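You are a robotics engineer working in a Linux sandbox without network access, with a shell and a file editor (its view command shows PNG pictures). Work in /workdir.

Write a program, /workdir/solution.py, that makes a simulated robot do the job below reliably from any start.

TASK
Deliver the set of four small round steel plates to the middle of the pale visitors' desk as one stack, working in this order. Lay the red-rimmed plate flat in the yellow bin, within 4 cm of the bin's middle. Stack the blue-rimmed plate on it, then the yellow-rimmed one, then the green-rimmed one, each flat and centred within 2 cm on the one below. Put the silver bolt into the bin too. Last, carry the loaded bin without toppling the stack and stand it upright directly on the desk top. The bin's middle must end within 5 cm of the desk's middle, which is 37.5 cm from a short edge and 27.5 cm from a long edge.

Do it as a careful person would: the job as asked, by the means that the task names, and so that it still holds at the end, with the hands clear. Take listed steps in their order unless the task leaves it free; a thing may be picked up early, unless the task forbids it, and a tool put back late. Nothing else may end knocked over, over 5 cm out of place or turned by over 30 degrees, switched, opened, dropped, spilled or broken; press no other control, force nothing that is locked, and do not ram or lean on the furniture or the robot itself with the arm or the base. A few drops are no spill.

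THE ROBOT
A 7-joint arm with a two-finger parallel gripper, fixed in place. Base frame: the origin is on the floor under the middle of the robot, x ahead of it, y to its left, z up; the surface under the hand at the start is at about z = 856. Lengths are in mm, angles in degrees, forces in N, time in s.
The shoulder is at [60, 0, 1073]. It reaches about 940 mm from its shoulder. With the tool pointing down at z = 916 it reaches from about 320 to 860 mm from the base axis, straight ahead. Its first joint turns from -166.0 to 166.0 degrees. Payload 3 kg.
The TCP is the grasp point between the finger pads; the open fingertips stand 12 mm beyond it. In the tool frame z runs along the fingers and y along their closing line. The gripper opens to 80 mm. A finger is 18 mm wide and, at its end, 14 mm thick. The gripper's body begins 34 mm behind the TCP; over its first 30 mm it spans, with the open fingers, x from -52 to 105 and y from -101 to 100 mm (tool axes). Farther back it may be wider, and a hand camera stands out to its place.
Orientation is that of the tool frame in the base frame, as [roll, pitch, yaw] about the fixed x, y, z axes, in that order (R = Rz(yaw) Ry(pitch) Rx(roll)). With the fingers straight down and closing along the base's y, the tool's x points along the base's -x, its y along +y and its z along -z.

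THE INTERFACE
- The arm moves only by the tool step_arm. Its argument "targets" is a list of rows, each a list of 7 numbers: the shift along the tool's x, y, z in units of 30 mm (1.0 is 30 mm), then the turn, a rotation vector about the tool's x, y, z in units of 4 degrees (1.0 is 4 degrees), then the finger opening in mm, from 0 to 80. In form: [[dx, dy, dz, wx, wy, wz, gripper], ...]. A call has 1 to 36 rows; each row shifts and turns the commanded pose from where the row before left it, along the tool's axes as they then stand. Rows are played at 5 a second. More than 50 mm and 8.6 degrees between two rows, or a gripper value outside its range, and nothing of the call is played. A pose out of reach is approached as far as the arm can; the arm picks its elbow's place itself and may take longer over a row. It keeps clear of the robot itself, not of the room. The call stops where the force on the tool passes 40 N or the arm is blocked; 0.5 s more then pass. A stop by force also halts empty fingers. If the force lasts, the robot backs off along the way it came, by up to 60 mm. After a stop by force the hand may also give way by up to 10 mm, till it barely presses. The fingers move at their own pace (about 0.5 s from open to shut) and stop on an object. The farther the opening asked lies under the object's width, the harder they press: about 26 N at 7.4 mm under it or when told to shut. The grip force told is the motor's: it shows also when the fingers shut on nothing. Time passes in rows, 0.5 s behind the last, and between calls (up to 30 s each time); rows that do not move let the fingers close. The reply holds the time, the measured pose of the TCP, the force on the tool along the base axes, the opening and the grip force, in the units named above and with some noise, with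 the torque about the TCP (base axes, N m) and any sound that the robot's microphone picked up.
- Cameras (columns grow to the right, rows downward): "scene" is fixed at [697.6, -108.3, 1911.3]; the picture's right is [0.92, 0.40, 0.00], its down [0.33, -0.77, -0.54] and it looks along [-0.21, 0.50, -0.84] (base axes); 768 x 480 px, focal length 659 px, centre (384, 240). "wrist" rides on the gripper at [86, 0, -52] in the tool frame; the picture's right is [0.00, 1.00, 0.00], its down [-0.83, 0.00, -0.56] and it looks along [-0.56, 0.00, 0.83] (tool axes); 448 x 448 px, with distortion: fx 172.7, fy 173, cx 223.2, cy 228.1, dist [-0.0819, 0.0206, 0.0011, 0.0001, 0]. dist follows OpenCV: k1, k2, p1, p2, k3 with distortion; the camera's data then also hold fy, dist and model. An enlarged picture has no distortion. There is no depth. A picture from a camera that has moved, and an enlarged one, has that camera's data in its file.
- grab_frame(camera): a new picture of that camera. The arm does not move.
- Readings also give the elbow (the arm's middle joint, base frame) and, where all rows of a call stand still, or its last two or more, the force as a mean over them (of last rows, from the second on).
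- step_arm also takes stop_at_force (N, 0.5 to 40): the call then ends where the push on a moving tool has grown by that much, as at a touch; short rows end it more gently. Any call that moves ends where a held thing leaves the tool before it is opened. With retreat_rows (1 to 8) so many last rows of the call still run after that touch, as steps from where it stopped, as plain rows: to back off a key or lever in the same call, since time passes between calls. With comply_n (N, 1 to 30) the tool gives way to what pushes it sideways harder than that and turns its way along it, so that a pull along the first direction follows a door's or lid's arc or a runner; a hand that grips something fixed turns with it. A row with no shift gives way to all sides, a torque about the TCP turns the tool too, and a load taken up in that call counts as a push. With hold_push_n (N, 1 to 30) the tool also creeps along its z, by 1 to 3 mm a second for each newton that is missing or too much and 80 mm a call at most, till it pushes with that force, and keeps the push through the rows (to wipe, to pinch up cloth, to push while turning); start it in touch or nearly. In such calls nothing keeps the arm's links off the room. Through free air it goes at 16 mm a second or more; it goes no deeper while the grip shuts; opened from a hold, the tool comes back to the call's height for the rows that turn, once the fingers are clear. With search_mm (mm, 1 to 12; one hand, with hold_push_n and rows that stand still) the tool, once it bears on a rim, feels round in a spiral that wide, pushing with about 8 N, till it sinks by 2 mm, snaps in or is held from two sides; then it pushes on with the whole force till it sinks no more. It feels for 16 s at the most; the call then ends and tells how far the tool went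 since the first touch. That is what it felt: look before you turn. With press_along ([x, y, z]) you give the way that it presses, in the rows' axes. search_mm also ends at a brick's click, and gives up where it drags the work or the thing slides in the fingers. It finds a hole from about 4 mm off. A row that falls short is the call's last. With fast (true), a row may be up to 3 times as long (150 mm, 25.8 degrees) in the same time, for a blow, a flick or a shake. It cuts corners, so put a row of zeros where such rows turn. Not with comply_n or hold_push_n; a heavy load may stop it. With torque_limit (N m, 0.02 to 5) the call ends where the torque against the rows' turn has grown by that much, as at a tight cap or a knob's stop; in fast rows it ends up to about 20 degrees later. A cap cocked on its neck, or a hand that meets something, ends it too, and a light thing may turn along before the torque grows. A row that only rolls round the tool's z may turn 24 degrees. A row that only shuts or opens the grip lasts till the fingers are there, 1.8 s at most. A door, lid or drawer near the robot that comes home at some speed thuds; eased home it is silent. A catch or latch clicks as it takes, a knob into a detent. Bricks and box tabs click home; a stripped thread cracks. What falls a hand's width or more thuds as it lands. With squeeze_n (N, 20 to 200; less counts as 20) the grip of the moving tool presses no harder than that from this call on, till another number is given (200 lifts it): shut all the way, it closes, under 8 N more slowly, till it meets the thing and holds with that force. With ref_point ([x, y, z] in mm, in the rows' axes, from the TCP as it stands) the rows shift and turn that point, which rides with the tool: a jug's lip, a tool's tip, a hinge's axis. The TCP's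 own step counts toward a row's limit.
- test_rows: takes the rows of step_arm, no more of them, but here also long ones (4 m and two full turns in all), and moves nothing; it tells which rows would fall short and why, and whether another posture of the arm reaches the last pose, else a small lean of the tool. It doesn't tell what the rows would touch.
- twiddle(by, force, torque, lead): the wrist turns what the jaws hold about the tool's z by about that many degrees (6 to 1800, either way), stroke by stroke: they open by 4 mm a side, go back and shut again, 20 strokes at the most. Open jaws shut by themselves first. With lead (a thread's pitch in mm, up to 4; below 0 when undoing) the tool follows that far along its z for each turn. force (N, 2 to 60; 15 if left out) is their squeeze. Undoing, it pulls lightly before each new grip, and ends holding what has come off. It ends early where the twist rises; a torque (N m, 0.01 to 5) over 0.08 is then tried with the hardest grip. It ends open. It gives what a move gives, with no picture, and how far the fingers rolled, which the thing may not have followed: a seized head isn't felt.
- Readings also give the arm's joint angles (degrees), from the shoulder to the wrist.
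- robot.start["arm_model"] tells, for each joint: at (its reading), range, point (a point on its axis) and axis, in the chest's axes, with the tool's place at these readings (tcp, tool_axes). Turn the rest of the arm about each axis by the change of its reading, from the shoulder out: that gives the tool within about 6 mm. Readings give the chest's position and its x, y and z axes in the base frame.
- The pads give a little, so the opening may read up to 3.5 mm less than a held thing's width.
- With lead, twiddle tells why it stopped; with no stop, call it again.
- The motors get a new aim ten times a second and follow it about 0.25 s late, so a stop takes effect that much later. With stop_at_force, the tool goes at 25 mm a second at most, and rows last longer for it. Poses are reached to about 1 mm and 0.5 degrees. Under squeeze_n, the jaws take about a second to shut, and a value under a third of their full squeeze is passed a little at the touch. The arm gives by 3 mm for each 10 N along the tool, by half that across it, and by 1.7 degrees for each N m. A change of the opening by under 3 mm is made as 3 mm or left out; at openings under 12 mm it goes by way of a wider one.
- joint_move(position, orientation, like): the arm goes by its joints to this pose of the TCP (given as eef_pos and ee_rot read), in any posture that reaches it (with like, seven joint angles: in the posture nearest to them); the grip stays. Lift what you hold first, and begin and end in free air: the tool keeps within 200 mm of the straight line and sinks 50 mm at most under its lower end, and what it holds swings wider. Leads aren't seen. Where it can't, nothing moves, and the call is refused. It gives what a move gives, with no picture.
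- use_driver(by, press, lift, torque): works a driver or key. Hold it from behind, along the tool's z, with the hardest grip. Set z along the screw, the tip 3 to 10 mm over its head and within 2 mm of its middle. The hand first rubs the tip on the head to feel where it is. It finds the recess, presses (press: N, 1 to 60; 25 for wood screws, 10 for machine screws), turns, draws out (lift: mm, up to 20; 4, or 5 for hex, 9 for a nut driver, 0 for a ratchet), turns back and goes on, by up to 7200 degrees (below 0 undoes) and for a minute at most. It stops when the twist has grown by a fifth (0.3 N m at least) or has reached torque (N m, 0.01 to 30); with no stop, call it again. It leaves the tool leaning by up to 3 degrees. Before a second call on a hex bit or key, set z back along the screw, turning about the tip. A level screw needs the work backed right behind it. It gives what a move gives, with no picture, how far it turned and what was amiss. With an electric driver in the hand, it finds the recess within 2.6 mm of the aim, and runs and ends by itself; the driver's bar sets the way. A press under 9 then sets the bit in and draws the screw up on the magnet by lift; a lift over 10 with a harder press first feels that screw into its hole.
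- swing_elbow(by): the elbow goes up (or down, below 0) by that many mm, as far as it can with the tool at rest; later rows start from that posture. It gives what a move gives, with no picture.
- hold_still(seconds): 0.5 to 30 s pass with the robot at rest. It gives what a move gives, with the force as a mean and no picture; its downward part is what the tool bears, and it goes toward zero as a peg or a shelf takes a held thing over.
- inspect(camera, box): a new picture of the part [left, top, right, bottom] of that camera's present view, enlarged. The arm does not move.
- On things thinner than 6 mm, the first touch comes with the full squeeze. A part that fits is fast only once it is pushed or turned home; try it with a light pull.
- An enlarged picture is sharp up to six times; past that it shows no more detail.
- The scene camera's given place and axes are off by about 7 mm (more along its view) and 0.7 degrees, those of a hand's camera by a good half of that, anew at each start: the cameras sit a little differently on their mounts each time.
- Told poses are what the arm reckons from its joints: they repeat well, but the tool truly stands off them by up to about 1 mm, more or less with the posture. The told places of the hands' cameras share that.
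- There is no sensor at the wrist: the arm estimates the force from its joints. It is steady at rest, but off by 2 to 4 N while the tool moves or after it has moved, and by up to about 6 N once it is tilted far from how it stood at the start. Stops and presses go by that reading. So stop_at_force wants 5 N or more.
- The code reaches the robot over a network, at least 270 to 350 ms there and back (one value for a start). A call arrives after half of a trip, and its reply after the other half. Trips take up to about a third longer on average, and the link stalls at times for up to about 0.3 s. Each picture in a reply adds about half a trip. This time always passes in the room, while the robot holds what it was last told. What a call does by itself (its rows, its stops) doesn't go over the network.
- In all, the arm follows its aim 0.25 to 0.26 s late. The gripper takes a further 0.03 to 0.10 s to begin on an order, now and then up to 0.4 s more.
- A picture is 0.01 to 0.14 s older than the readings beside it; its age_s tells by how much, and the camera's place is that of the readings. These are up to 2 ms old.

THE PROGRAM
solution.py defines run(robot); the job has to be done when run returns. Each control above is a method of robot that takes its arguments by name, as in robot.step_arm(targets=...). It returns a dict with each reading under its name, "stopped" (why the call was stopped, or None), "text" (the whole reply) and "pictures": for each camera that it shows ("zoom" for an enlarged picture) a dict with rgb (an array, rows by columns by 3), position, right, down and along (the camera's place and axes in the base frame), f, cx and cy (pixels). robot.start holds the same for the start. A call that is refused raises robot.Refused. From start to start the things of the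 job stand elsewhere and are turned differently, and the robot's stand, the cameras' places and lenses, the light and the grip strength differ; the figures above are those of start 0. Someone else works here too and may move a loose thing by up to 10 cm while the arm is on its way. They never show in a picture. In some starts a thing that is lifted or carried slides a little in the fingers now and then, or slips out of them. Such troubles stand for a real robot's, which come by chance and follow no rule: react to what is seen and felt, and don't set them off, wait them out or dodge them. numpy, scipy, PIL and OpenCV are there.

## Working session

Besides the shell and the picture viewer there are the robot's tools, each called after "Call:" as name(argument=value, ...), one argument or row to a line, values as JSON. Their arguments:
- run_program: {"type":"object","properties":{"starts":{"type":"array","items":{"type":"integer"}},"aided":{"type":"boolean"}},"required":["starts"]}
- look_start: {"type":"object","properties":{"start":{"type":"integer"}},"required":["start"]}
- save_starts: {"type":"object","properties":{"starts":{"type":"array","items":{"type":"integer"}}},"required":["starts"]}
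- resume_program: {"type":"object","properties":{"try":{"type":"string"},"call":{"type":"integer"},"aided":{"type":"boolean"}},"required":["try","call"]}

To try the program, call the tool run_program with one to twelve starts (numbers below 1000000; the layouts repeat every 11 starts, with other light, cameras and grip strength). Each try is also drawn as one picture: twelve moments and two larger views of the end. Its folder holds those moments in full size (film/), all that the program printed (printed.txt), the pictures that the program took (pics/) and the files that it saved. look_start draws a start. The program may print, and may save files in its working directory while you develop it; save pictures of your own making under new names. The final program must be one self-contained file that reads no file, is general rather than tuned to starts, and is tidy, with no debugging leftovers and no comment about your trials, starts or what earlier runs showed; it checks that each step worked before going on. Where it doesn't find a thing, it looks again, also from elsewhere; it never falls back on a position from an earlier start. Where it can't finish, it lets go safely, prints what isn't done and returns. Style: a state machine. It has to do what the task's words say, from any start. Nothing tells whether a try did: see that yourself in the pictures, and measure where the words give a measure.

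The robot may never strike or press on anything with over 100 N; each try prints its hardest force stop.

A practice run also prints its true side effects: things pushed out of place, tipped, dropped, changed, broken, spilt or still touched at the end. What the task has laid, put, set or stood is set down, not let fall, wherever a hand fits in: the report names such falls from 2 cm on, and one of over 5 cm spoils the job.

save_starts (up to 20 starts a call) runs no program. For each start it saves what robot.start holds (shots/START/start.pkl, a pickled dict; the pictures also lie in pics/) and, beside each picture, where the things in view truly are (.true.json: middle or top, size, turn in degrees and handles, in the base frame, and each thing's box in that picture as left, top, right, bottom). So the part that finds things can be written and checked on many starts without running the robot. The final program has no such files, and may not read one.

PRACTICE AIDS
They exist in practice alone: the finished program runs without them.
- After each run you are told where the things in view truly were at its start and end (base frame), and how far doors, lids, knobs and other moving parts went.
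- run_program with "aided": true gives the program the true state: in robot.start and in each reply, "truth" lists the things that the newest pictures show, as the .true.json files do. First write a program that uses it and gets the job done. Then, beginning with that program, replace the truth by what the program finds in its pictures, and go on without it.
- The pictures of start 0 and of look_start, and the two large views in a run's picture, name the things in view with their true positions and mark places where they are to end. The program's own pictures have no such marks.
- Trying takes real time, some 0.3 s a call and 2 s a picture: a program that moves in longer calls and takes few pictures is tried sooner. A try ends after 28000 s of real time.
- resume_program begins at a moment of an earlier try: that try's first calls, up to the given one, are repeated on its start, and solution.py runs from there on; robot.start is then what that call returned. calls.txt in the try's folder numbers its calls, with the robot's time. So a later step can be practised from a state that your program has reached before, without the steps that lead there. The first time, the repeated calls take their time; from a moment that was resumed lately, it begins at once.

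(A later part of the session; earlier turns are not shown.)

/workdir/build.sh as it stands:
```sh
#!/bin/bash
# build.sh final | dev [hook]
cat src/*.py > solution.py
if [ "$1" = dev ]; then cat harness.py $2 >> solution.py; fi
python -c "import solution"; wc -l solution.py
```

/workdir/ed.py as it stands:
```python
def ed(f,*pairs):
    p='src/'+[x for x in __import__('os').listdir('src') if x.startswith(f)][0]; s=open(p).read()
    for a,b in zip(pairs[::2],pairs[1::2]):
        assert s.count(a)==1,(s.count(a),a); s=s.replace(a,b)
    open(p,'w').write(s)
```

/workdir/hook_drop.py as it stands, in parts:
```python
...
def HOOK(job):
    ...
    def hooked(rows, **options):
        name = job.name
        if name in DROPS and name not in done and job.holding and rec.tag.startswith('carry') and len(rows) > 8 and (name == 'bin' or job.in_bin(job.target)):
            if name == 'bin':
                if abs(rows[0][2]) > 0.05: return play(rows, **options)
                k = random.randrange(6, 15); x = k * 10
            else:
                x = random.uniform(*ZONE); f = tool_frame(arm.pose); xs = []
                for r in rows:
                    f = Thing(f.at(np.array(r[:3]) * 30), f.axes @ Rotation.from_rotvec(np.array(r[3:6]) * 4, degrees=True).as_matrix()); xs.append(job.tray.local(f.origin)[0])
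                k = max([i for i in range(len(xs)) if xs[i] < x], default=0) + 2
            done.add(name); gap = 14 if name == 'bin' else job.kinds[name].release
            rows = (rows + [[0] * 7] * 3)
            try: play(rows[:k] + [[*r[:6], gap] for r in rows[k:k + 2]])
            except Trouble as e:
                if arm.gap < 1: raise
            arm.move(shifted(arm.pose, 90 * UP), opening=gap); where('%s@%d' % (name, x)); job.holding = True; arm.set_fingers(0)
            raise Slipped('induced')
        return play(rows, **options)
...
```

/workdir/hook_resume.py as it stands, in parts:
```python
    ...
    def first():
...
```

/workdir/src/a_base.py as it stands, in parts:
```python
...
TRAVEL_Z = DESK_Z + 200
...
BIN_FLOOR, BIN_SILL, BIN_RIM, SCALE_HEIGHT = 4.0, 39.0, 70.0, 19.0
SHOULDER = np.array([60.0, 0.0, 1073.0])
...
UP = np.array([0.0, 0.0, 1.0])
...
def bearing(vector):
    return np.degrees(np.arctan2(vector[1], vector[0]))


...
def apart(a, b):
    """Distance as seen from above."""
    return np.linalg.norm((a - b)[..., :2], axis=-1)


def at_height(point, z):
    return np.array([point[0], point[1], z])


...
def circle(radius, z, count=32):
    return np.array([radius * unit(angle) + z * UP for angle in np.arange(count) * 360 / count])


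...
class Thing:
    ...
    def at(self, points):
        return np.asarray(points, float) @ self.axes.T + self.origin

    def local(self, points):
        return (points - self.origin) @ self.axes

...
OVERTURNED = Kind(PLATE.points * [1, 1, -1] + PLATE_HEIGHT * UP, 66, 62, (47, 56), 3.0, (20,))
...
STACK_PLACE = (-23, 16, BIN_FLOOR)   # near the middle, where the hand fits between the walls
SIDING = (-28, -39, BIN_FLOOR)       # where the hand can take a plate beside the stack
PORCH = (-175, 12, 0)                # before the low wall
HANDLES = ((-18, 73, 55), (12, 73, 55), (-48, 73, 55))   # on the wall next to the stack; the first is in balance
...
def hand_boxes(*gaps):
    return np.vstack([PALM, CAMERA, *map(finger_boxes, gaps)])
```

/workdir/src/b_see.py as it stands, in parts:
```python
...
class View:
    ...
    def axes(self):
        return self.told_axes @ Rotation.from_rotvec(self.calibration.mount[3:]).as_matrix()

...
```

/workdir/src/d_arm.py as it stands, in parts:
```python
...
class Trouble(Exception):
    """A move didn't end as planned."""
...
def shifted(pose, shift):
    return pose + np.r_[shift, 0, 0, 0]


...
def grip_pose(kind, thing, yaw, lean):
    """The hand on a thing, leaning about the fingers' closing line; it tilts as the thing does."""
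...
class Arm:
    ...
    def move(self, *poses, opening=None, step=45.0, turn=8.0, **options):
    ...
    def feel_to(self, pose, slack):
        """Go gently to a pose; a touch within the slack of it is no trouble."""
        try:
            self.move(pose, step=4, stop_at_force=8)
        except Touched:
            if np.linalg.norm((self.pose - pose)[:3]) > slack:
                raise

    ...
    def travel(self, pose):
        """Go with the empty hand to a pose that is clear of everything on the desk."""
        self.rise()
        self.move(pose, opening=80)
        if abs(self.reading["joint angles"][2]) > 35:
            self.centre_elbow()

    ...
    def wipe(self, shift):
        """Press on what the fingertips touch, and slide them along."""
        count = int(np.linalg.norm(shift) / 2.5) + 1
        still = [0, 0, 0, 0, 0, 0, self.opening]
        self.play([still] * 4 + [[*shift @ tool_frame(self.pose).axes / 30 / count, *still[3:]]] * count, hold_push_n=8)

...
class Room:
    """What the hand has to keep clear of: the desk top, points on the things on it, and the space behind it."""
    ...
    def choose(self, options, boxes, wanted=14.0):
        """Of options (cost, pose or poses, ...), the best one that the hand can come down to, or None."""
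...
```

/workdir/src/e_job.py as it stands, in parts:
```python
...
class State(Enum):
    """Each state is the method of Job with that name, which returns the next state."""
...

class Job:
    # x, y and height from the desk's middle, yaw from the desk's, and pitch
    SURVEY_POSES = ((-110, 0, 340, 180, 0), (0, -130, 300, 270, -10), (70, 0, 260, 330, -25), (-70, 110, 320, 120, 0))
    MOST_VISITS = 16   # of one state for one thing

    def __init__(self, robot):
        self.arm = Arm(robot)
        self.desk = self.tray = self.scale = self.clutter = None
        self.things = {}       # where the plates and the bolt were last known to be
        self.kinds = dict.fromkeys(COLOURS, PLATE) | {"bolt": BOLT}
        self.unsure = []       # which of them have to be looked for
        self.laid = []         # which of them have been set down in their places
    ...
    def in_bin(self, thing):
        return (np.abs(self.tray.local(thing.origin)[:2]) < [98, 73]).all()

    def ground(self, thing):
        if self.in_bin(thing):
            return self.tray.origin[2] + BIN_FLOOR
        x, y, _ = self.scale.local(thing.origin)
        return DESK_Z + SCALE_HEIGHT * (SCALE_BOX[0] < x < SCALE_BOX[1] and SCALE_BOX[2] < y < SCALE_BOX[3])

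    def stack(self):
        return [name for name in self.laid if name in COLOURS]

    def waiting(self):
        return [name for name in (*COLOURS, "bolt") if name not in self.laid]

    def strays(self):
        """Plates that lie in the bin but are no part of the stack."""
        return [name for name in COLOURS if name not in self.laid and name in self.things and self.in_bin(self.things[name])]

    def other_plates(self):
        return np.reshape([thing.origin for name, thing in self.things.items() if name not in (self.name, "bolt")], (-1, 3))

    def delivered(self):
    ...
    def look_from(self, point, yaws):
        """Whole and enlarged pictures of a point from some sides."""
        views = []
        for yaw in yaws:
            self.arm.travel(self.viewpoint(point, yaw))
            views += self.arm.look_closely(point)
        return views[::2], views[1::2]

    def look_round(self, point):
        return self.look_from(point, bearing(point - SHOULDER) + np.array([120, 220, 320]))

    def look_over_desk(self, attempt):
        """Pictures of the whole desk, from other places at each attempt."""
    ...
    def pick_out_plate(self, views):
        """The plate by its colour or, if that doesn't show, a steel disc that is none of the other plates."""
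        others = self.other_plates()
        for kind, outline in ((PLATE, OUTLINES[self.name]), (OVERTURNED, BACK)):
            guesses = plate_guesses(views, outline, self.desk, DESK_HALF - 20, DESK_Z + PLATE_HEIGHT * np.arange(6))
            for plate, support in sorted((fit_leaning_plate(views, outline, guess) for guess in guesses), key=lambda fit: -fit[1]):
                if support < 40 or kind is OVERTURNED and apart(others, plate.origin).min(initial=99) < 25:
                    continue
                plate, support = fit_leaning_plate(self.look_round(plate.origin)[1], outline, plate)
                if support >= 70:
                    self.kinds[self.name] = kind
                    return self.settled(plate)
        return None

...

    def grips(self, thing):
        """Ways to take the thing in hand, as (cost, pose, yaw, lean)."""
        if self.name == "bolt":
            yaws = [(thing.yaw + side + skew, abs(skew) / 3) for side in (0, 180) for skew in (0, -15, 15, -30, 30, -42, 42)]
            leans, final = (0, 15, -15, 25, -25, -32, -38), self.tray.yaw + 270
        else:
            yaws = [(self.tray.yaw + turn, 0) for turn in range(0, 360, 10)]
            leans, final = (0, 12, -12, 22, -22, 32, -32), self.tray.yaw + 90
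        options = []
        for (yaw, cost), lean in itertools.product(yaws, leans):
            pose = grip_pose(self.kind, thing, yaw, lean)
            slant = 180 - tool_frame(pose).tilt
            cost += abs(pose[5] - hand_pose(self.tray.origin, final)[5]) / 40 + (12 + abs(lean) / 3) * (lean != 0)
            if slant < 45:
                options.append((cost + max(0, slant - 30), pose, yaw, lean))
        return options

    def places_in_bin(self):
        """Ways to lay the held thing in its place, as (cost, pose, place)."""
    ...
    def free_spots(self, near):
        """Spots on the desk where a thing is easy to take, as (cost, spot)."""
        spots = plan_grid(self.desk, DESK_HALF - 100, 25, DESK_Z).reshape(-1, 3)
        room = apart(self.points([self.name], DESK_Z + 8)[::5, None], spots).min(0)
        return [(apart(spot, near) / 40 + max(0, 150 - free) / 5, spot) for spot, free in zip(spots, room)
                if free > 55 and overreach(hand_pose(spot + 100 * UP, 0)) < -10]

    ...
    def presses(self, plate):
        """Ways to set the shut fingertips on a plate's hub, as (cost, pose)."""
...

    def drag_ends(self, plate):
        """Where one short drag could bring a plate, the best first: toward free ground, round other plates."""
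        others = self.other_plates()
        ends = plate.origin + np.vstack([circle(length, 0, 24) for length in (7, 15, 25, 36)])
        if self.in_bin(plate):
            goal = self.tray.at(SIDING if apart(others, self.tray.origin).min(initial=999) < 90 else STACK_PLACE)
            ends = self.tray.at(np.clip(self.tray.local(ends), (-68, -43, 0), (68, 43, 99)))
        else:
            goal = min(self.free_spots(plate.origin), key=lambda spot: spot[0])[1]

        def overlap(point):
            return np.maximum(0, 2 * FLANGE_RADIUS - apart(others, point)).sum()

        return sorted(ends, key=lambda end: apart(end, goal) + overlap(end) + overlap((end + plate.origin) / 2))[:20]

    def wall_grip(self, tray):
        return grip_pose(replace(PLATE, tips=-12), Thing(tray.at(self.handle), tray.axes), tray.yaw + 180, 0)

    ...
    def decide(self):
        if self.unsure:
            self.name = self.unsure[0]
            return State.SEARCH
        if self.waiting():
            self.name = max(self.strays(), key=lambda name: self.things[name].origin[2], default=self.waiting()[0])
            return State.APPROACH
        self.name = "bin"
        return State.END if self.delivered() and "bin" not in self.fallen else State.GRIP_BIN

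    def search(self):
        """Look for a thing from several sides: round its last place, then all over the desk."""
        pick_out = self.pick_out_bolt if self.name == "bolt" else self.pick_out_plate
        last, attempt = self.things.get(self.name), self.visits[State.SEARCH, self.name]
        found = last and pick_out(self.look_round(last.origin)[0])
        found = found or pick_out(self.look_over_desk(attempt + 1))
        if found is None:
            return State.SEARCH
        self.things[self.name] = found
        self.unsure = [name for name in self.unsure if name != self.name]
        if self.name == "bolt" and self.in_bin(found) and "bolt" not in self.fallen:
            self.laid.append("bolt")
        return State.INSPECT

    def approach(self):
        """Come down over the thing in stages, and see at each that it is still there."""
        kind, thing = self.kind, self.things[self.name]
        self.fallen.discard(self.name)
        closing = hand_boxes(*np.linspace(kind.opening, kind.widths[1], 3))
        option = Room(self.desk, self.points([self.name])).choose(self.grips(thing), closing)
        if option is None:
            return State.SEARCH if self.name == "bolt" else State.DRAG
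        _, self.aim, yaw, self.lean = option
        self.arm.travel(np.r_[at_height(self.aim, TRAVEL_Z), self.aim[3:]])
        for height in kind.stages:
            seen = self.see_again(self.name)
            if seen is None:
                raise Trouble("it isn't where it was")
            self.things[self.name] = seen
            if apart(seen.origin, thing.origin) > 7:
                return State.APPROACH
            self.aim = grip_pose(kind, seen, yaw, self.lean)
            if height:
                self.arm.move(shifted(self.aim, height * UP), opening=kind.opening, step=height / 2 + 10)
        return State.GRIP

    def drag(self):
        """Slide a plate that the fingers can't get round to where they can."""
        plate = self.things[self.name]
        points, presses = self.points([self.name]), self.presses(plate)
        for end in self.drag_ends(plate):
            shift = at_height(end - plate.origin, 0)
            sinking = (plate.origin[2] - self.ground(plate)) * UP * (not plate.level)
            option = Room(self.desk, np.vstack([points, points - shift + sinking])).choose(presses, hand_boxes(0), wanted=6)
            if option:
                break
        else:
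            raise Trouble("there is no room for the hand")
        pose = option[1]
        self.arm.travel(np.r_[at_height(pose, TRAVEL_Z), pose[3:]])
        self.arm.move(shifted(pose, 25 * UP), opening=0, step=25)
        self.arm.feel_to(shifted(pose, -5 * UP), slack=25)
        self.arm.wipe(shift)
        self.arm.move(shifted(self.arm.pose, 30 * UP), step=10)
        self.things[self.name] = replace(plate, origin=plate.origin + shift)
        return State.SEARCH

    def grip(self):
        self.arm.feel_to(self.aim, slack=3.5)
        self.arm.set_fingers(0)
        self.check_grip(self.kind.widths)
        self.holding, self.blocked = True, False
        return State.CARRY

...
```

Call:
run_program(
  starts=[34,42,44,45,46,47,48,49,50,51,52,53],
  aided=true,
)

```text
start 34: the program ran to its end; ended at 295 s after 163 calls; force stops 0; side effects: none; picture: runs/032_start34/film.png
truly, at the start (base frame, mm): stop disc middle [292.0, 520.0, 862.0], turned 52.0 degrees; mill bin top [668.0, 340.0, 879.0], turned -45.0 degrees; stop disc middle [553.0, 414.0, 862.0], turned 119.0 degrees; stop disc middle [371.0, 226.0, 862.0], turned -158.0 degrees; stop disc middle [453.0, 97.0, 862.0], turned 23.0 degrees; bolt middle [693.0, 614.0, 865.0], turned -90.0 degrees; worn end mill bin middle [669.0, 340.0, 910.0], turned -45.0 degrees; visitor counter top [501.0, 484.0, 856.0], turned -64.0 degrees; bench scale tare button middle [633.0, 228.0, 875.0], slid to 0.2 (shut 0.0, open 2.0); bench scale middle [655.0, 327.0, 865.0], turned -45.0 degrees
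truly, at the end (base frame, mm): stop disc middle [475.0, 482.0, 866.0], turned 45.0 degrees; mill bin top [503.0, 483.0, 860.0], turned -45.0 degrees; stop disc middle [476.0, 481.0, 878.0], turned 114.0 degrees; stop disc middle [476.0, 482.0, 890.0], turned -158.0 degrees; stop disc middle [476.0, 481.0, 902.0], turned 22.0 degrees; bolt middle [486.0, 422.0, 869.0], turned -47.0 degrees; worn end mill bin middle [503.0, 483.0, 891.0], turned -45.0 degrees; visitor counter top [501.0, 484.0, 856.0], turned -64.0 degrees; potted plant middle [241.0, 603.0, 933.0], turned -45.0 degrees; bench scale middle [655.0, 327.0, 865.0], turned -45.0 degrees; bench scale tare button middle [633.0, 228.0, 875.0], slid to -0.0 (shut 0.0, open 2.0); leaflet box middle [540.0, 745.0, 886.0], turned -64.0 degrees; bowl of dried flowers middle [285.0, 740.0, 911.0], turned -45.0 degrees
truly, parts that move: bench scale tare button slides from 0 (shut) to 2 (open) mm: 0.2 at the start, -0 to 2 on the way, -0 at the end
Done: the loaded bin stands at the desk's middle.
292 s _red _blu _blu _yel _gre _bol _bol

start 42: the program ran to its end; ended at 241 s after 129 calls; force stops 0; side effects: none; picture: runs/032_start42/film.png
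truly, at the start (base frame, mm): stop disc middle [582.0, 564.0, 862.0], turned -107.0 degrees; mill bin top [728.0, 352.0, 879.0], turned -45.0 degrees; stop disc middle [435.0, 518.0, 862.0], turned 132.0 degrees; stop disc middle [420.0, 222.0, 862.0], turned -63.0 degrees; stop disc middle [396.0, 338.0, 862.0], turned 72.0 degrees; bolt middle [514.0, 616.0, 865.0], turned 105.0 degrees; worn end mill bin middle [728.0, 352.0, 910.0], turned -45.0 degrees; visitor counter top [501.0, 554.0, 856.0], turned -64.0 degrees; potted plant middle [301.0, 614.0, 933.0], turned -45.0 degrees
truly, at the end (base frame, mm): stop disc middle [478.0, 555.0, 866.0], turned -119.0 degrees; mill bin top [504.0, 557.0, 860.0], turned -51.0 degrees; stop disc middle [478.0, 556.0, 878.0], turned 97.0 degrees; stop disc middle [479.0, 557.0, 890.0], turned -73.0 degrees; stop disc middle [479.0, 558.0, 902.0], turned 62.0 degrees; bolt middle [481.0, 499.0, 869.0], turned 128.0 degrees; worn end mill bin middle [504.0, 557.0, 891.0], turned -51.0 degrees; visitor counter top [501.0, 554.0, 856.0], turned -64.0 degrees; potted plant middle [301.0, 614.0, 933.0], turned -45.0 degrees; bowl of dried flowers middle [344.0, 752.0, 911.0], turned -45.0 degrees; leaflet box middle [540.0, 816.0, 886.0], turned -64.0 degrees; bench scale middle [715.0, 339.0, 865.0], turned -45.0 degrees; bench scale tare button middle [693.0, 239.0, 875.0], slid to -0.0 (shut 0.0, open 2.0)
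truly, parts that move: bench scale tare button slides from 0 (shut) to 2 (open) mm: 0.2 at the start, -0 to 2 on the way, -0 at the end
Done: the loaded bin stands at the desk's middle.
237 s _red _blu _yel _gre _bol

start 44: the program ran to its end; ended at 223 s after 127 calls; force stops 0; side effects: none; picture: runs/032_start44/film.png
truly, at the start (base frame, mm): stop disc middle [349.0, 530.0, 862.0], turned -151.0 degrees; mill bin top [708.0, 371.0, 879.0], turned -45.0 degrees; stop disc middle [515.0, 582.0, 862.0], turned -4.0 degrees; stop disc middle [413.0, 246.0, 862.0], turned -5.0 degrees; stop disc middle [496.0, 282.0, 862.0], turned 147.0 degrees; bolt middle [430.0, 438.0, 865.0], turned 142.0 degrees; worn end mill bin middle [709.0, 371.0, 910.0], turned -45.0 degrees; visitor counter top [536.0, 519.0, 856.0], turned -64.0 degrees; potted plant middle [282.0, 633.0, 933.0], turned -45.0 degrees; bowl of dried flowers middle [325.0, 771.0, 911.0], turned -45.0 degrees
truly, at the end (base frame, mm): stop disc middle [511.0, 516.0, 866.0], turned 37.0 degrees; stop disc middle [510.0, 515.0, 878.0], turned -6.0 degrees; stop disc middle [509.0, 514.0, 890.0], turned -6.0 degrees; stop disc middle [509.0, 513.0, 902.0], turned 126.0 degrees; bolt middle [514.0, 458.0, 869.0], turned 132.0 degrees; worn end mill bin middle [538.0, 521.0, 891.0], turned -46.0 degrees; potted plant middle [282.0, 633.0, 933.0], turned -45.0 degrees; bench scale middle [696.0, 358.0, 865.0], turned -45.0 degrees; leaflet box middle [575.0, 780.0, 886.0], turned -64.0 degrees; bench scale tare button middle [674.0, 258.0, 875.0], slid to -0.0 (shut 0.0, open 2.0); bowl of dried flowers middle [325.0, 771.0, 911.0], turned -45.0 degrees
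truly, parts that move: bench scale tare button slides from 0 (shut) to 2 (open) mm: 0.2 at the start, -0 to 2 on the way, -0 at the end
Done: the loaded bin stands at the desk's middle.
220 s _red _blu _yel _gre _bol

start 45: the program ran to its end; ended at 343 s after 185 calls; force stops 0; side effects: none; picture: runs/032_start45/film.png
truly, at the start (base frame, mm): stop disc middle [292.0, 520.0, 862.0], turned 52.0 degrees; mill bin top [668.0, 340.0, 879.0], turned -45.0 degrees; stop disc middle [553.0, 415.0, 862.0], turned 119.0 degrees; stop disc middle [370.0, 226.0, 862.0], turned -158.0 degrees; stop disc middle [453.0, 97.0, 862.0], turned 23.0 degrees; bolt middle [693.0, 614.0, 865.0], turned -89.0 degrees; worn end mill bin middle [668.0, 341.0, 910.0], turned -45.0 degrees; visitor counter top [501.0, 484.0, 856.0], turned -64.0 degrees; potted plant middle [241.0, 603.0, 933.0], turned -45.0 degrees; bowl of dried flowers middle [285.0, 740.0, 911.0], turned -45.0 degrees
truly, at the end (base frame, mm): stop disc middle [477.0, 481.0, 866.0], turned 36.0 degrees; mill bin top [505.0, 488.0, 860.0], turned -45.0 degrees; stop disc middle [476.0, 480.0, 878.0], turned 52.0 degrees; stop disc middle [475.0, 480.0, 890.0], turned -158.0 degrees; stop disc middle [473.0, 479.0, 902.0], turned 22.0 degrees; bolt middle [482.0, 423.0, 869.0], turned -47.0 degrees; worn end mill bin middle [505.0, 488.0, 891.0], turned -45.0 degrees; visitor counter top [501.0, 484.0, 856.0], turned -64.0 degrees; potted plant middle [241.0, 603.0, 933.0], turned -45.0 degrees; bench scale middle [655.0, 328.0, 865.0], turned -45.0 degrees; bench scale tare button middle [633.0, 228.0, 875.0], slid to -0.0 (shut 0.0, open 2.0); leaflet box middle [540.0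, 745.0, 886.0], turned -64.0 degrees; bowl of dried flowers middle [285.0, 740.0, 911.0], turned -45.0 degrees
truly, parts that move: bench scale tare button slides from 0 (shut) to 2 (open) mm: 0.2 at the start, -0 to 2 on the way, -0 at the end
carry (blue): stopped in row 15: slip
Done: the loaded bin stands at the desk's middle.
340 s _red _red ?blu _blu _yel _gre _bol _bol

start 46: the program ran to its end; ended at 256 s after 140 calls; force stops 0; side effects: none; picture: runs/032_start46/film.png
truly, at the start (base frame, mm): stop disc middle [584.0, 437.0, 862.0], turned -76.0 degrees; mill bin top [723.0, 285.0, 879.0], turned -45.0 degrees; stop disc middle [501.0, 320.0, 862.0], turned -58.0 degrees; stop disc middle [436.0, 175.0, 862.0], turned -40.0 degrees; stop disc middle [402.0, 262.0, 862.0], turned 9.0 degrees; bolt middle [658.0, 529.0, 865.0], turned 106.0 degrees; worn end mill bin middle [724.0, 285.0, 910.0], turned -45.0 degrees; visitor counter top [501.0, 484.0, 856.0], turned -64.0 degrees
truly, at the end (base frame, mm): stop disc middle [475.0, 483.0, 866.0], turned -81.0 degrees; mill bin top [504.0, 485.0, 860.0], turned -51.0 degrees; stop disc middle [473.0, 483.0, 878.0], turned -64.0 degrees; stop disc middle [471.0, 483.0, 890.0], turned -46.0 degrees; stop disc middle [469.0, 482.0, 902.0], turned 4.0 degrees; bolt middle [475.0, 423.0, 869.0], turned 128.0 degrees; worn end mill bin middle [504.0, 485.0, 891.0], turned -51.0 degrees; visitor counter top [501.0, 484.0, 856.0], turned -64.0 degrees; potted plant middle [296.0, 548.0, 933.0], turned -45.0 degrees; bowl of dried flowers middle [340.0, 685.0, 911.0], turned -45.0 degrees; leaflet box middle [540.0, 745.0, 886.0], turned -64.0 degrees; bench scale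 middle [711.0, 272.0, 865.0], turned -45.0 degrees; bench scale tare button middle [689.0, 173.0, 875.0], slid to -0.0 (shut 0.0, open 2.0)
truly, parts that move: bench scale tare button slides from 0 (shut) to 2 (open) mm: 0.2 at the start, -0 to 2 on the way, -0 at the end
Done: the loaded bin stands at the desk's middle.
253 s _red _blu _yel _gre _bol _bol

start 47: the program ran to its end; ended at 252 s after 144 calls; force stops 0; side effects: none; picture: runs/032_start47/film.png
truly, at the start (base frame, mm): stop disc middle [391.0, 353.0, 862.0], turned -22.0 degrees; mill bin top [750.0, 329.0, 879.0], turned -45.0 degrees; stop disc middle [482.0, 589.0, 862.0], turned 117.0 degrees; stop disc middle [499.0, 419.0, 862.0], turned -17.0 degrees; stop disc middle [464.0, 173.0, 862.0], turned -36.0 degrees; bolt middle [605.0, 419.0, 865.0], turned -131.0 degrees; worn end mill bin middle [751.0, 329.0, 910.0], turned -45.0 degrees; visitor counter top [537.0, 519.0, 856.0], turned -64.0 degrees; potted plant middle [323.0, 592.0, 933.0], turned -45.0 degrees
truly, at the end (base frame, mm): stop disc middle [511.0, 519.0, 866.0], turned -28.0 degrees; mill bin top [541.0, 521.0, 860.0], turned -50.0 degrees; stop disc middle [511.0, 519.0, 878.0], turned 107.0 degrees; stop disc middle [510.0, 519.0, 890.0], turned -27.0 degrees; stop disc middle [509.0, 518.0, 902.0], turned -26.0 degrees; bolt middle [510.0, 462.0, 869.0], turned -51.0 degrees; worn end mill bin middle [541.0, 521.0, 891.0], turned -50.0 degrees; visitor counter top [537.0, 519.0, 856.0], turned -64.0 degrees; potted plant middle [323.0, 592.0, 933.0], turned -45.0 degrees; bowl of dried flowers middle [367.0, 729.0, 911.0], turned -45.0 degrees; leaflet box middle [575.0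, 780.0, 886.0], turned -64.0 degrees; bench scale middle [737.0, 316.0, 865.0], turned -45.0 degrees; bench scale tare button middle [716.0, 216.0, 875.0], slid to -0.0 (shut 0.0, open 2.0)
truly, parts that move: bench scale tare button slides from 0 (shut) to 2 (open) mm: 0.2 at the start, -0 to 2 on the way, -0 at the end
Done: the loaded bin stands at the desk's middle.
249 s _red _blu _yel _gre _bol _bol

start 48: the program ran to its end; ended at 263 s after 145 calls; force stops 0; side effects: none; picture: runs/032_start48/film.png
truly, at the start (base frame, mm): stop disc middle [535.0, 456.0, 862.0], turned -110.0 degrees; mill bin top [669.0, 294.0, 879.0], turned -45.0 degrees; stop disc middle [470.0, 333.0, 862.0], turned 100.0 degrees; stop disc middle [351.0, 348.0, 862.0], turned 3.0 degrees; stop disc middle [470.0, 172.0, 862.0], turned -94.0 degrees; bolt middle [684.0, 489.0, 865.0], turned 77.0 degrees; worn end mill bin middle [669.0, 295.0, 910.0], turned -45.0 degrees; visitor counter top [501.0, 484.0, 856.0], turned -64.0 degrees; bench scale tare button middle [634.0, 182.0, 875.0], slid to 0.2 (shut 0.0, open 2.0); bench scale middle [656.0, 281.0, 865.0], turned -45.0 degrees
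truly, at the end (base frame, mm): stop disc middle [477.0, 483.0, 866.0], turned -112.0 degrees; stop disc middle [478.0, 483.0, 878.0], turned 98.0 degrees; stop disc middle [478.0, 485.0, 890.0], turned 3.0 degrees; stop disc middle [479.0, 486.0, 902.0], turned -94.0 degrees; bolt middle [489.0, 425.0, 869.0], turned 134.0 degrees; worn end mill bin middle [505.0, 486.0, 891.0], turned -45.0 degrees; potted plant middle [242.0, 556.0, 933.0], turned -45.0 degrees; bowl of dried flowers middle [286.0, 694.0, 911.0], turned -45.0 degrees; bench scale middle [656.0, 281.0, 865.0], turned -45.0 degrees; leaflet box middle [540.0, 745.0, 886.0], turned -64.0 degrees
truly, parts that move: bench scale tare button slides from 0 (shut) to 2 (open) mm: 0.2 at the start, -0 to 2 on the way, -0 at the end
Done: the loaded bin stands at the desk's middle.
260 s _red _blu _yel _gre _bol _bol

start 49: the program ran to its end; ended at 342 s after 191 calls; force stops 0; side effects: none; picture: runs/032_start49/film.png
truly, at the start (base frame, mm): stop disc middle [404.0, 520.0, 862.0], turned -50.0 degrees; mill bin top [669.0, 269.0, 879.0], turned -45.0 degrees; stop disc middle [427.0, 339.0, 862.0], turned -24.0 degrees; stop disc middle [470.0, 196.0, 862.0], turned 34.0 degrees; stop disc middle [447.0, 30.0, 862.0], turned 128.0 degrees; bolt middle [561.0, 545.0, 865.0], turned -177.0 degrees; worn end mill bin middle [669.0, 269.0, 910.0], turned -45.0 degrees; visitor counter top [501.0, 413.0, 856.0], turned -64.0 degrees; potted plant middle [243.0, 531.0, 933.0], turned -45.0 degrees
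truly, at the end (base frame, mm): stop disc middle [478.0, 410.0, 866.0], turned -68.0 degrees; mill bin top [505.0, 415.0, 860.0], turned -45.0 degrees; stop disc middle [478.0, 410.0, 878.0], turned -22.0 degrees; stop disc middle [479.0, 409.0, 890.0], turned 23.0 degrees; stop disc middle [478.0, 409.0, 902.0], turned 125.0 degrees; bolt middle [488.0, 352.0, 866.0], turned 139.0 degrees; worn end mill bin middle [505.0, 415.0, 891.0], turned -45.0 degrees; visitor counter top [501.0, 413.0, 856.0], turned -64.0 degrees; potted plant middle [243.0, 531.0, 933.0], turned -45.0 degrees; bench scale middle [656.0, 256.0, 865.0], turned -45.0 degrees; bench scale tare button middle [634.0, 156.0, 875.0], slid to -0.0 (shut 0.0, open 2.0); leaflet box middle [540.0, 674.0, 886.0], turned -64.0 degrees; bowl of dried flowers middle [286.0, 669.0, 911.0], turned -45.0 degrees
truly, parts that move: bench scale tare button slides from 0 (shut) to 2 (open) mm: 0.2 at the start, -0 to 2 on the way, -0 at the end
carry (yellow): stopped in row 8: slip
carry (bolt): stopped in row 15: slip
Done: the loaded bin stands at the desk's middle.
339 s _red _blu ?yel _yel _gre ?bol _bol

start 50: the program ran to its end; ended at 252 s after 138 calls; force stops 0; side effects: none; picture: runs/032_start50/film.png
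truly, at the start (base frame, mm): stop disc middle [270.0, 317.0, 862.0], turned -131.0 degrees; mill bin top [631.0, 256.0, 879.0], turned -45.0 degrees; stop disc middle [404.0, 612.0, 862.0], turned -63.0 degrees; stop disc middle [423.0, 91.0, 862.0], turned -69.0 degrees; stop disc middle [387.0, 288.0, 862.0], turned -44.0 degrees; bolt middle [692.0, 531.0, 865.0], turned -115.0 degrees; worn end mill bin middle [631.0, 256.0, 910.0], turned -45.0 degrees; visitor counter top [466.0, 448.0, 856.0], turned -64.0 degrees; bench scale tare button middle [596.0, 144.0, 875.0], slid to 0.2 (shut 0.0, open 2.0)
truly, at the end (base frame, mm): stop disc middle [442.0, 443.0, 866.0], turned -140.0 degrees; mill bin top [470.0, 449.0, 860.0], turned -45.0 degrees; stop disc middle [442.0, 443.0, 878.0], turned -122.0 degrees; stop disc middle [441.0, 442.0, 890.0], turned -67.0 degrees; stop disc middle [441.0, 441.0, 902.0], turned -44.0 degrees; bolt middle [455.0, 385.0, 869.0], turned -46.0 degrees; worn end mill bin middle [470.0, 449.0, 891.0], turned -45.0 degrees; visitor counter top [466.0, 448.0, 856.0], turned -64.0 degrees; potted plant middle [204.0, 518.0, 933.0], turned -45.0 degrees; bench scale middle [618.0, 243.0, 865.0], turned -45.0 degrees; bowl of dried flowers middle [248.0, 655.0, 911.0], turned -45.0 degrees; leaflet box middle [505.0, 709.0, 886.0], turned -64.0 degrees; bench scale tare button middle [596.0, 144.0, 875.0], slid to -0.0 (shut 0.0, open 2.0)
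truly, parts that move: bench scale tare button slides from 0 (shut) to 2 (open) mm: 0.2 at the start, -0 to 2 on the way, -0 at the end
Done: the loaded bin stands at the desk's middle.
248 s _red _blu _yel _gre _bol _bol

start 51: the program ran to its end; ended at 232 s after 128 calls; force stops 0; side effects: none; picture: runs/032_start51/film.png
truly, at the start (base frame, mm): stop disc middle [411.0, 418.0, 862.0], turned 141.0 degrees; mill bin top [659.0, 285.0, 879.0], turned -45.0 degrees; stop disc middle [501.0, 534.0, 862.0], turned 56.0 degrees; stop disc middle [414.0, 266.0, 862.0], turned 27.0 degrees; stop disc middle [484.0, 181.0, 862.0], turned -127.0 degrees; bolt middle [483.0, 403.0, 865.0], turned -141.0 degrees; worn end mill bin middle [659.0, 285.0, 910.0], turned -45.0 degrees; visitor counter top [501.0, 484.0, 856.0], turned -64.0 degrees; bench scale tare button middle [624.0, 172.0, 875.0], slid to 0.2 (shut 0.0, open 2.0); bench scale middle [646.0, 272.0, 865.0], turned -45.0 degrees
truly, at the end (base frame, mm): stop disc middle [478.0, 480.0, 866.0], turned 141.0 degrees; mill bin top [505.0, 485.0, 860.0], turned -46.0 degrees; stop disc middle [478.0, 479.0, 878.0], turned 56.0 degrees; stop disc middle [477.0, 479.0, 890.0], turned 20.0 degrees; stop disc middle [475.0, 478.0, 902.0], turned -178.0 degrees; bolt middle [488.0, 420.0, 869.0], turned 132.0 degrees; worn end mill bin middle [505.0, 485.0, 891.0], turned -46.0 degrees; visitor counter top [501.0, 484.0, 856.0], turned -64.0 degrees; potted plant middle [232.0, 547.0, 933.0], turned -45.0 degrees; bowl of dried flowers middle [276.0, 684.0, 911.0], turned -45.0 degrees; bench scale middle [646.0, 272.0, 865.0], turned -45.0 degrees; leaflet box middle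 [540.0, 745.0, 886.0], turned -64.0 degrees; bench scale tare button middle [624.0, 172.0, 875.0], slid to -0.0 (shut 0.0, open 2.0)
truly, parts that move: bench scale tare button slides from 0 (shut) to 2 (open) mm: 0.2 at the start, -0 to 2 on the way, -0 at the end
Done: the loaded bin stands at the desk's middle.
228 s _red _blu _yel _gre _bol

start 52: the program ran to its end; ended at 430 s after 237 calls; force stops 0; side effects: none; picture: runs/032_start52/film.png
truly, at the start (base frame, mm): stop disc middle [515.0, 320.0, 862.0], turned -85.0 degrees; mill bin top [756.0, 253.0, 879.0], turned -45.0 degrees; stop disc middle [612.0, 561.0, 862.0], turned -145.0 degrees; stop disc middle [401.0, 248.0, 862.0], turned -24.0 degrees; stop disc middle [581.0, 172.0, 862.0], turned -78.0 degrees; bolt middle [707.0, 567.0, 865.0], turned 153.0 degrees; worn end mill bin middle [756.0, 253.0, 910.0], turned -45.0 degrees; visitor counter top [537.0, 448.0, 856.0], turned -64.0 degrees; bench scale tare button middle [721.0, 140.0, 875.0], slid to 0.2 (shut 0.0, open 2.0)
truly, at the end (base frame, mm): stop disc middle [514.0, 449.0, 866.0], turned -90.0 degrees; stop disc middle [515.0, 451.0, 878.0], turned -142.0 degrees; stop disc middle [515.0, 452.0, 890.0], turned -28.0 degrees; stop disc middle [514.0, 455.0, 902.0], turned -133.0 degrees; bolt middle [520.0, 390.0, 869.0], turned -51.0 degrees; worn end mill bin middle [541.0, 452.0, 891.0], turned -50.0 degrees; potted plant middle [329.0, 515.0, 933.0], turned -45.0 degrees; bowl of dried flowers middle [373.0, 653.0, 911.0], turned -45.0 degrees; leaflet box middle [575.0, 709.0, 886.0], turned -64.0 degrees; bench scale middle [743.0, 240.0, 865.0], turned -45.0 degrees
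truly, parts that move: bench scale tare button slides from 0 (shut) to 2 (open) mm: 0.2 at the start, -0 to 2 on the way, -0 at the end
carry (blue): stopped in row 5: slip
carry (yellow): stopped in row 6: slip
carry (bolt): stopped in row 16: slip
Done: the loaded bin stands at the desk's middle.
426 s _red ?blu _blu ?yel _yel _gre _bol ?bol _bol

start 53: the program ran to its end; ended at 224 s after 132 calls; force stops 0; side effects: none; picture: runs/032_start53/film.png
truly, at the start (base frame, mm): stop disc middle [582.0, 564.0, 862.0], turned -107.0 degrees; mill bin top [728.0, 352.0, 879.0], turned -45.0 degrees; stop disc middle [436.0, 518.0, 862.0], turned 132.0 degrees; stop disc middle [420.0, 222.0, 862.0], turned -63.0 degrees; stop disc middle [396.0, 338.0, 862.0], turned 72.0 degrees; bolt middle [514.0, 616.0, 865.0], turned 105.0 degrees; worn end mill bin middle [728.0, 352.0, 910.0], turned -45.0 degrees; visitor counter top [501.0, 554.0, 856.0], turned -64.0 degrees; potted plant middle [301.0, 614.0, 933.0], turned -45.0 degrees
truly, at the end (base frame, mm): stop disc middle [478.0, 556.0, 866.0], turned -107.0 degrees; mill bin top [504.0, 559.0, 860.0], turned -50.0 degrees; stop disc middle [478.0, 557.0, 878.0], turned 97.0 degrees; stop disc middle [477.0, 558.0, 890.0], turned -72.0 degrees; stop disc middle [477.0, 559.0, 902.0], turned 63.0 degrees; bolt middle [482.0, 499.0, 869.0], turned 129.0 degrees; worn end mill bin middle [504.0, 559.0, 891.0], turned -50.0 degrees; visitor counter top [501.0, 554.0, 856.0], turned -64.0 degrees; potted plant middle [301.0, 614.0, 933.0], turned -45.0 degrees; bowl of dried flowers middle [344.0, 752.0, 911.0], turned -45.0 degrees; leaflet box middle [540.0, 815.0, 886.0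], turned -64.0 degrees; bench scale middle [715.0, 339.0, 865.0], turned -45.0 degrees; bench scale tare button middle [693.0, 239.0, 875.0], slid to -0.0 (shut 0.0, open 2.0)
truly, parts that move: bench scale tare button slides from 0 (shut) to 2 (open) mm: 0.2 at the start, -0 to 2 on the way, -0 at the end
Done: the loaded bin stands at the desk's middle.
221 s _red _blu _yel _gre _bol
```

```bash
cd /workdir && python - <<'E'
from ed import ed
ed('a','''SIDING = (-28, -39, BIN_FLOOR)       # where the hand can take a plate beside the stack
''','''BAYS = [(x, y, BIN_FLOOR) for x in (-28, -42) for y in range(-39, 40, 13)]   # where the hand can take a plate
''','''def at_height(point, z):''','''def crowding(spots, discs, radius):
    """How deep some discs (x, y, radius) reach into a circle round each spot."""
    return np.maximum(0, radius + discs[:, 2] - apart(spots[..., None, :], discs)).sum(-1)


def at_height(point, z):''')
s=open('src/e_job.py').read()
i,j=s.index('    def drag_ends(self, plate):'),s.index('    def wall_grip(')
ed('e', s[i:j], '''    def toil(self, things, name):
        """How far a plate in the bin is from where the fingers get round it, counting what is in their way there."""
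        bays, finger, others = self.tray.at(BAYS), 34 * self.tray.axes[:, 0], discs(things, name)
        in_the_way = crowding(bays, others, 30) + crowding(bays + finger, others, 10) + crowding(bays - finger, others, 10)
        return np.min(apart(bays, things[name].origin) + 4 * in_the_way) + 2 * self.visits[State.DRAG, name]

    def drags(self):
        """Short drags as (cost, name, shift): on the desk toward free ground, in the bin so that any plate comes free."""
        options, names = [], self.uppermost() or [self.name]
        for name in names:
            plate = self.things[name]
            ends = plate.origin + np.vstack([circle(length, 0, 24) for length in (7, 15, 25, 36)])
            if self.in_bin(plate):
                ends = self.tray.at(np.clip(self.tray.local(ends), (-68, -43, 0), (68, 43, 99)))
                outcomes = [self.things | {name: replace(plate, origin=end)} for end in ends]
                costs = [min(self.toil(things, freed) for freed in names) for things in outcomes]
            else:
                costs = apart(ends, min(self.free_spots(plate.origin), key=lambda spot: spot[0])[1])
            costs += sum(crowding(spots, discs(self.things, name), 30) for spots in (ends, (ends + plate.origin) / 2))
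            options += [(cost, name, at_height(end - plate.origin, 0)) for cost, end in zip(costs, ends)
                        if apart(end, plate.origin) > 5]
        return sorted(options, key=lambda option: option[0])

''')
s=open('src/e_job.py').read()
i,j=s.index('    def drag(self):'),s.index('    def grip(self):')
ed('e', s[i:j], '''    def drag(self):
        """Slide a plate to where the fingers get round it, or out of the way of another."""
        if self.strays() and self.stack() and self.visits[State.DRAG, self.name] % 6 == 0:
            self.laid.remove(self.stack()[-1])
            return State.DECIDE
        for _, name, shift in self.drags()[:90:3]:
            plate, points = self.things[name], self.points([name])
            sinking = (plate.origin[2] - self.ground(plate)) * UP * (not plate.level)
            room = Room(self.desk, np.vstack([points, points - shift + sinking]))
            option = room.choose(self.presses(plate), hand_boxes(0), wanted=6)
            if option:
                break
        else:
            raise Trouble("there is no room for the hand")
        pose = option[1]
        self.unsure = [name] + [other for other in self.strays() if other != name
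                                and apart(self.things[other].origin, plate.origin + shift / 2) < 65]
        self.arm.travel(np.r_[at_height(pose, TRAVEL_Z), pose[3:]])
        self.arm.move(shifted(pose, 25 * UP), opening=0, step=25)
        self.arm.feel_to(shifted(pose, -5 * UP), slack=25)
        self.arm.wipe(shift)
        self.arm.move(shifted(self.arm.pose, 30 * UP), step=10)
        self.things[name] = replace(plate, origin=plate.origin + shift)
        return State.DECIDE

''',
'''    def other_plates(self):
        return np.reshape([thing.origin for name, thing in self.things.items() if name not in (self.name, "bolt")], (-1, 3))
''','''    def uppermost(self):
        """The strays on which no other lies, the highest first."""
        places = {name: self.things[name].origin for name in self.strays()}
        names = [name for name, place in places.items()
                 if not any(apart(other, place) < 50 and other[2] > place[2] + 3 for other in places.values())]
        return sorted(names, key=lambda name: -places[name][2])
''',
'''        others = self.other_plates()
        for kind, outline''','''        others = discs(self.things, self.name)
        for kind, outline''',
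'''kind is OVERTURNED and apart(others, plate.origin).min(initial=99) < 25:''','''kind is OVERTURNED and crowding(plate.origin, others, 2) > 0:''',
'''    def grips(self, thing):
        """Ways to take the thing in hand, as (cost, pose, yaw, lean)."""
        if self.name == "bolt":''','''    def best_grip(self, name):
        """The best way to take a thing in hand, as (cost, pose, yaw, lean), or None."""
        kind, thing = self.kinds[name], self.things[name]
        if name == "bolt":''',
'''            pose = grip_pose(self.kind, thing, yaw, lean)
            slant''','''            pose = grip_pose(kind, thing, yaw, lean)
            slant''',
'''                options.append((cost + max(0, slant - 30), pose, yaw, lean))
        return options
''','''                options.append((cost + max(0, slant - 30), pose, yaw, lean))
        closing = hand_boxes(*np.linspace(kind.opening, kind.widths[1], 3))
        return Room(self.desk, self.points([name])).choose(options, closing)
''',
'''        closing = hand_boxes(*np.linspace(kind.opening, kind.widths[1], 3))
        option = Room(self.desk, self.points([self.name])).choose(self.grips(thing), closing)
''','''        option = self.best_grip(self.name)
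''',
'''        if self.waiting():
            self.name = max(self.strays(), key=lambda name: self.things[name].origin[2], default=self.waiting()[0])
            return State.APPROACH
''','''        if self.waiting():
            names = self.uppermost() or self.waiting()[:1]
            self.name = next(filter(self.best_grip, names), names[0])
            return State.APPROACH
''',
'''        last, attempt = self.things.get(self.name), self.visits[State.SEARCH, self.name]
        found = last and pick_out(self.look_round(last.origin)[0])
        found = found or pick_out(self.look_over_desk(attempt + 1))
        if found is None:
            return State.SEARCH
''','''        last, found = self.things.get(self.name), None
        for attempt in range(2, 7):
            found = found or last and pick_out(self.look_round(last.origin, 35 * (attempt - 2))[0])
            found = found or pick_out(self.look_over_desk(attempt))
        if found is None:
            return State.GIVE_UP
''',
'''    def look_round(self, point):
        return self.look_from(point, bearing(point - SHOULDER) + np.array([120, 220, 320]))
''','''    def look_round(self, point, turn=0):
        return self.look_from(point, bearing(point - SHOULDER) + np.array([120, 220, 320]) - turn % 100)
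''','MOST_VISITS = 16','MOST_VISITS = 30',
'''class Job:
''','''def discs(things, but):
    """The other things as seen from above, roughly, as discs (x, y, radius)."""
    rows = [[*thing.origin[:2], 23] for name, thing in things.items() if name not in (but, "bolt")]
    if "bolt" in things:
        rows += [[*things["bolt"].at([along, 0, 0])[:2], 5] for along in (-24, 0, 24)]
    return np.reshape(rows, (-1, 3))


class Job:
''')
E
grep -n "SIDING\|other_plates" src/*.py; sed -i "s/^DROPS = .*/DROPS = ('bin',)/; s/random.randrange(6, 15)/random.randrange(7, 11)/" hook_drop.py; ./build.sh dev hook_drop.py
```

```text
1507 solution.py
```

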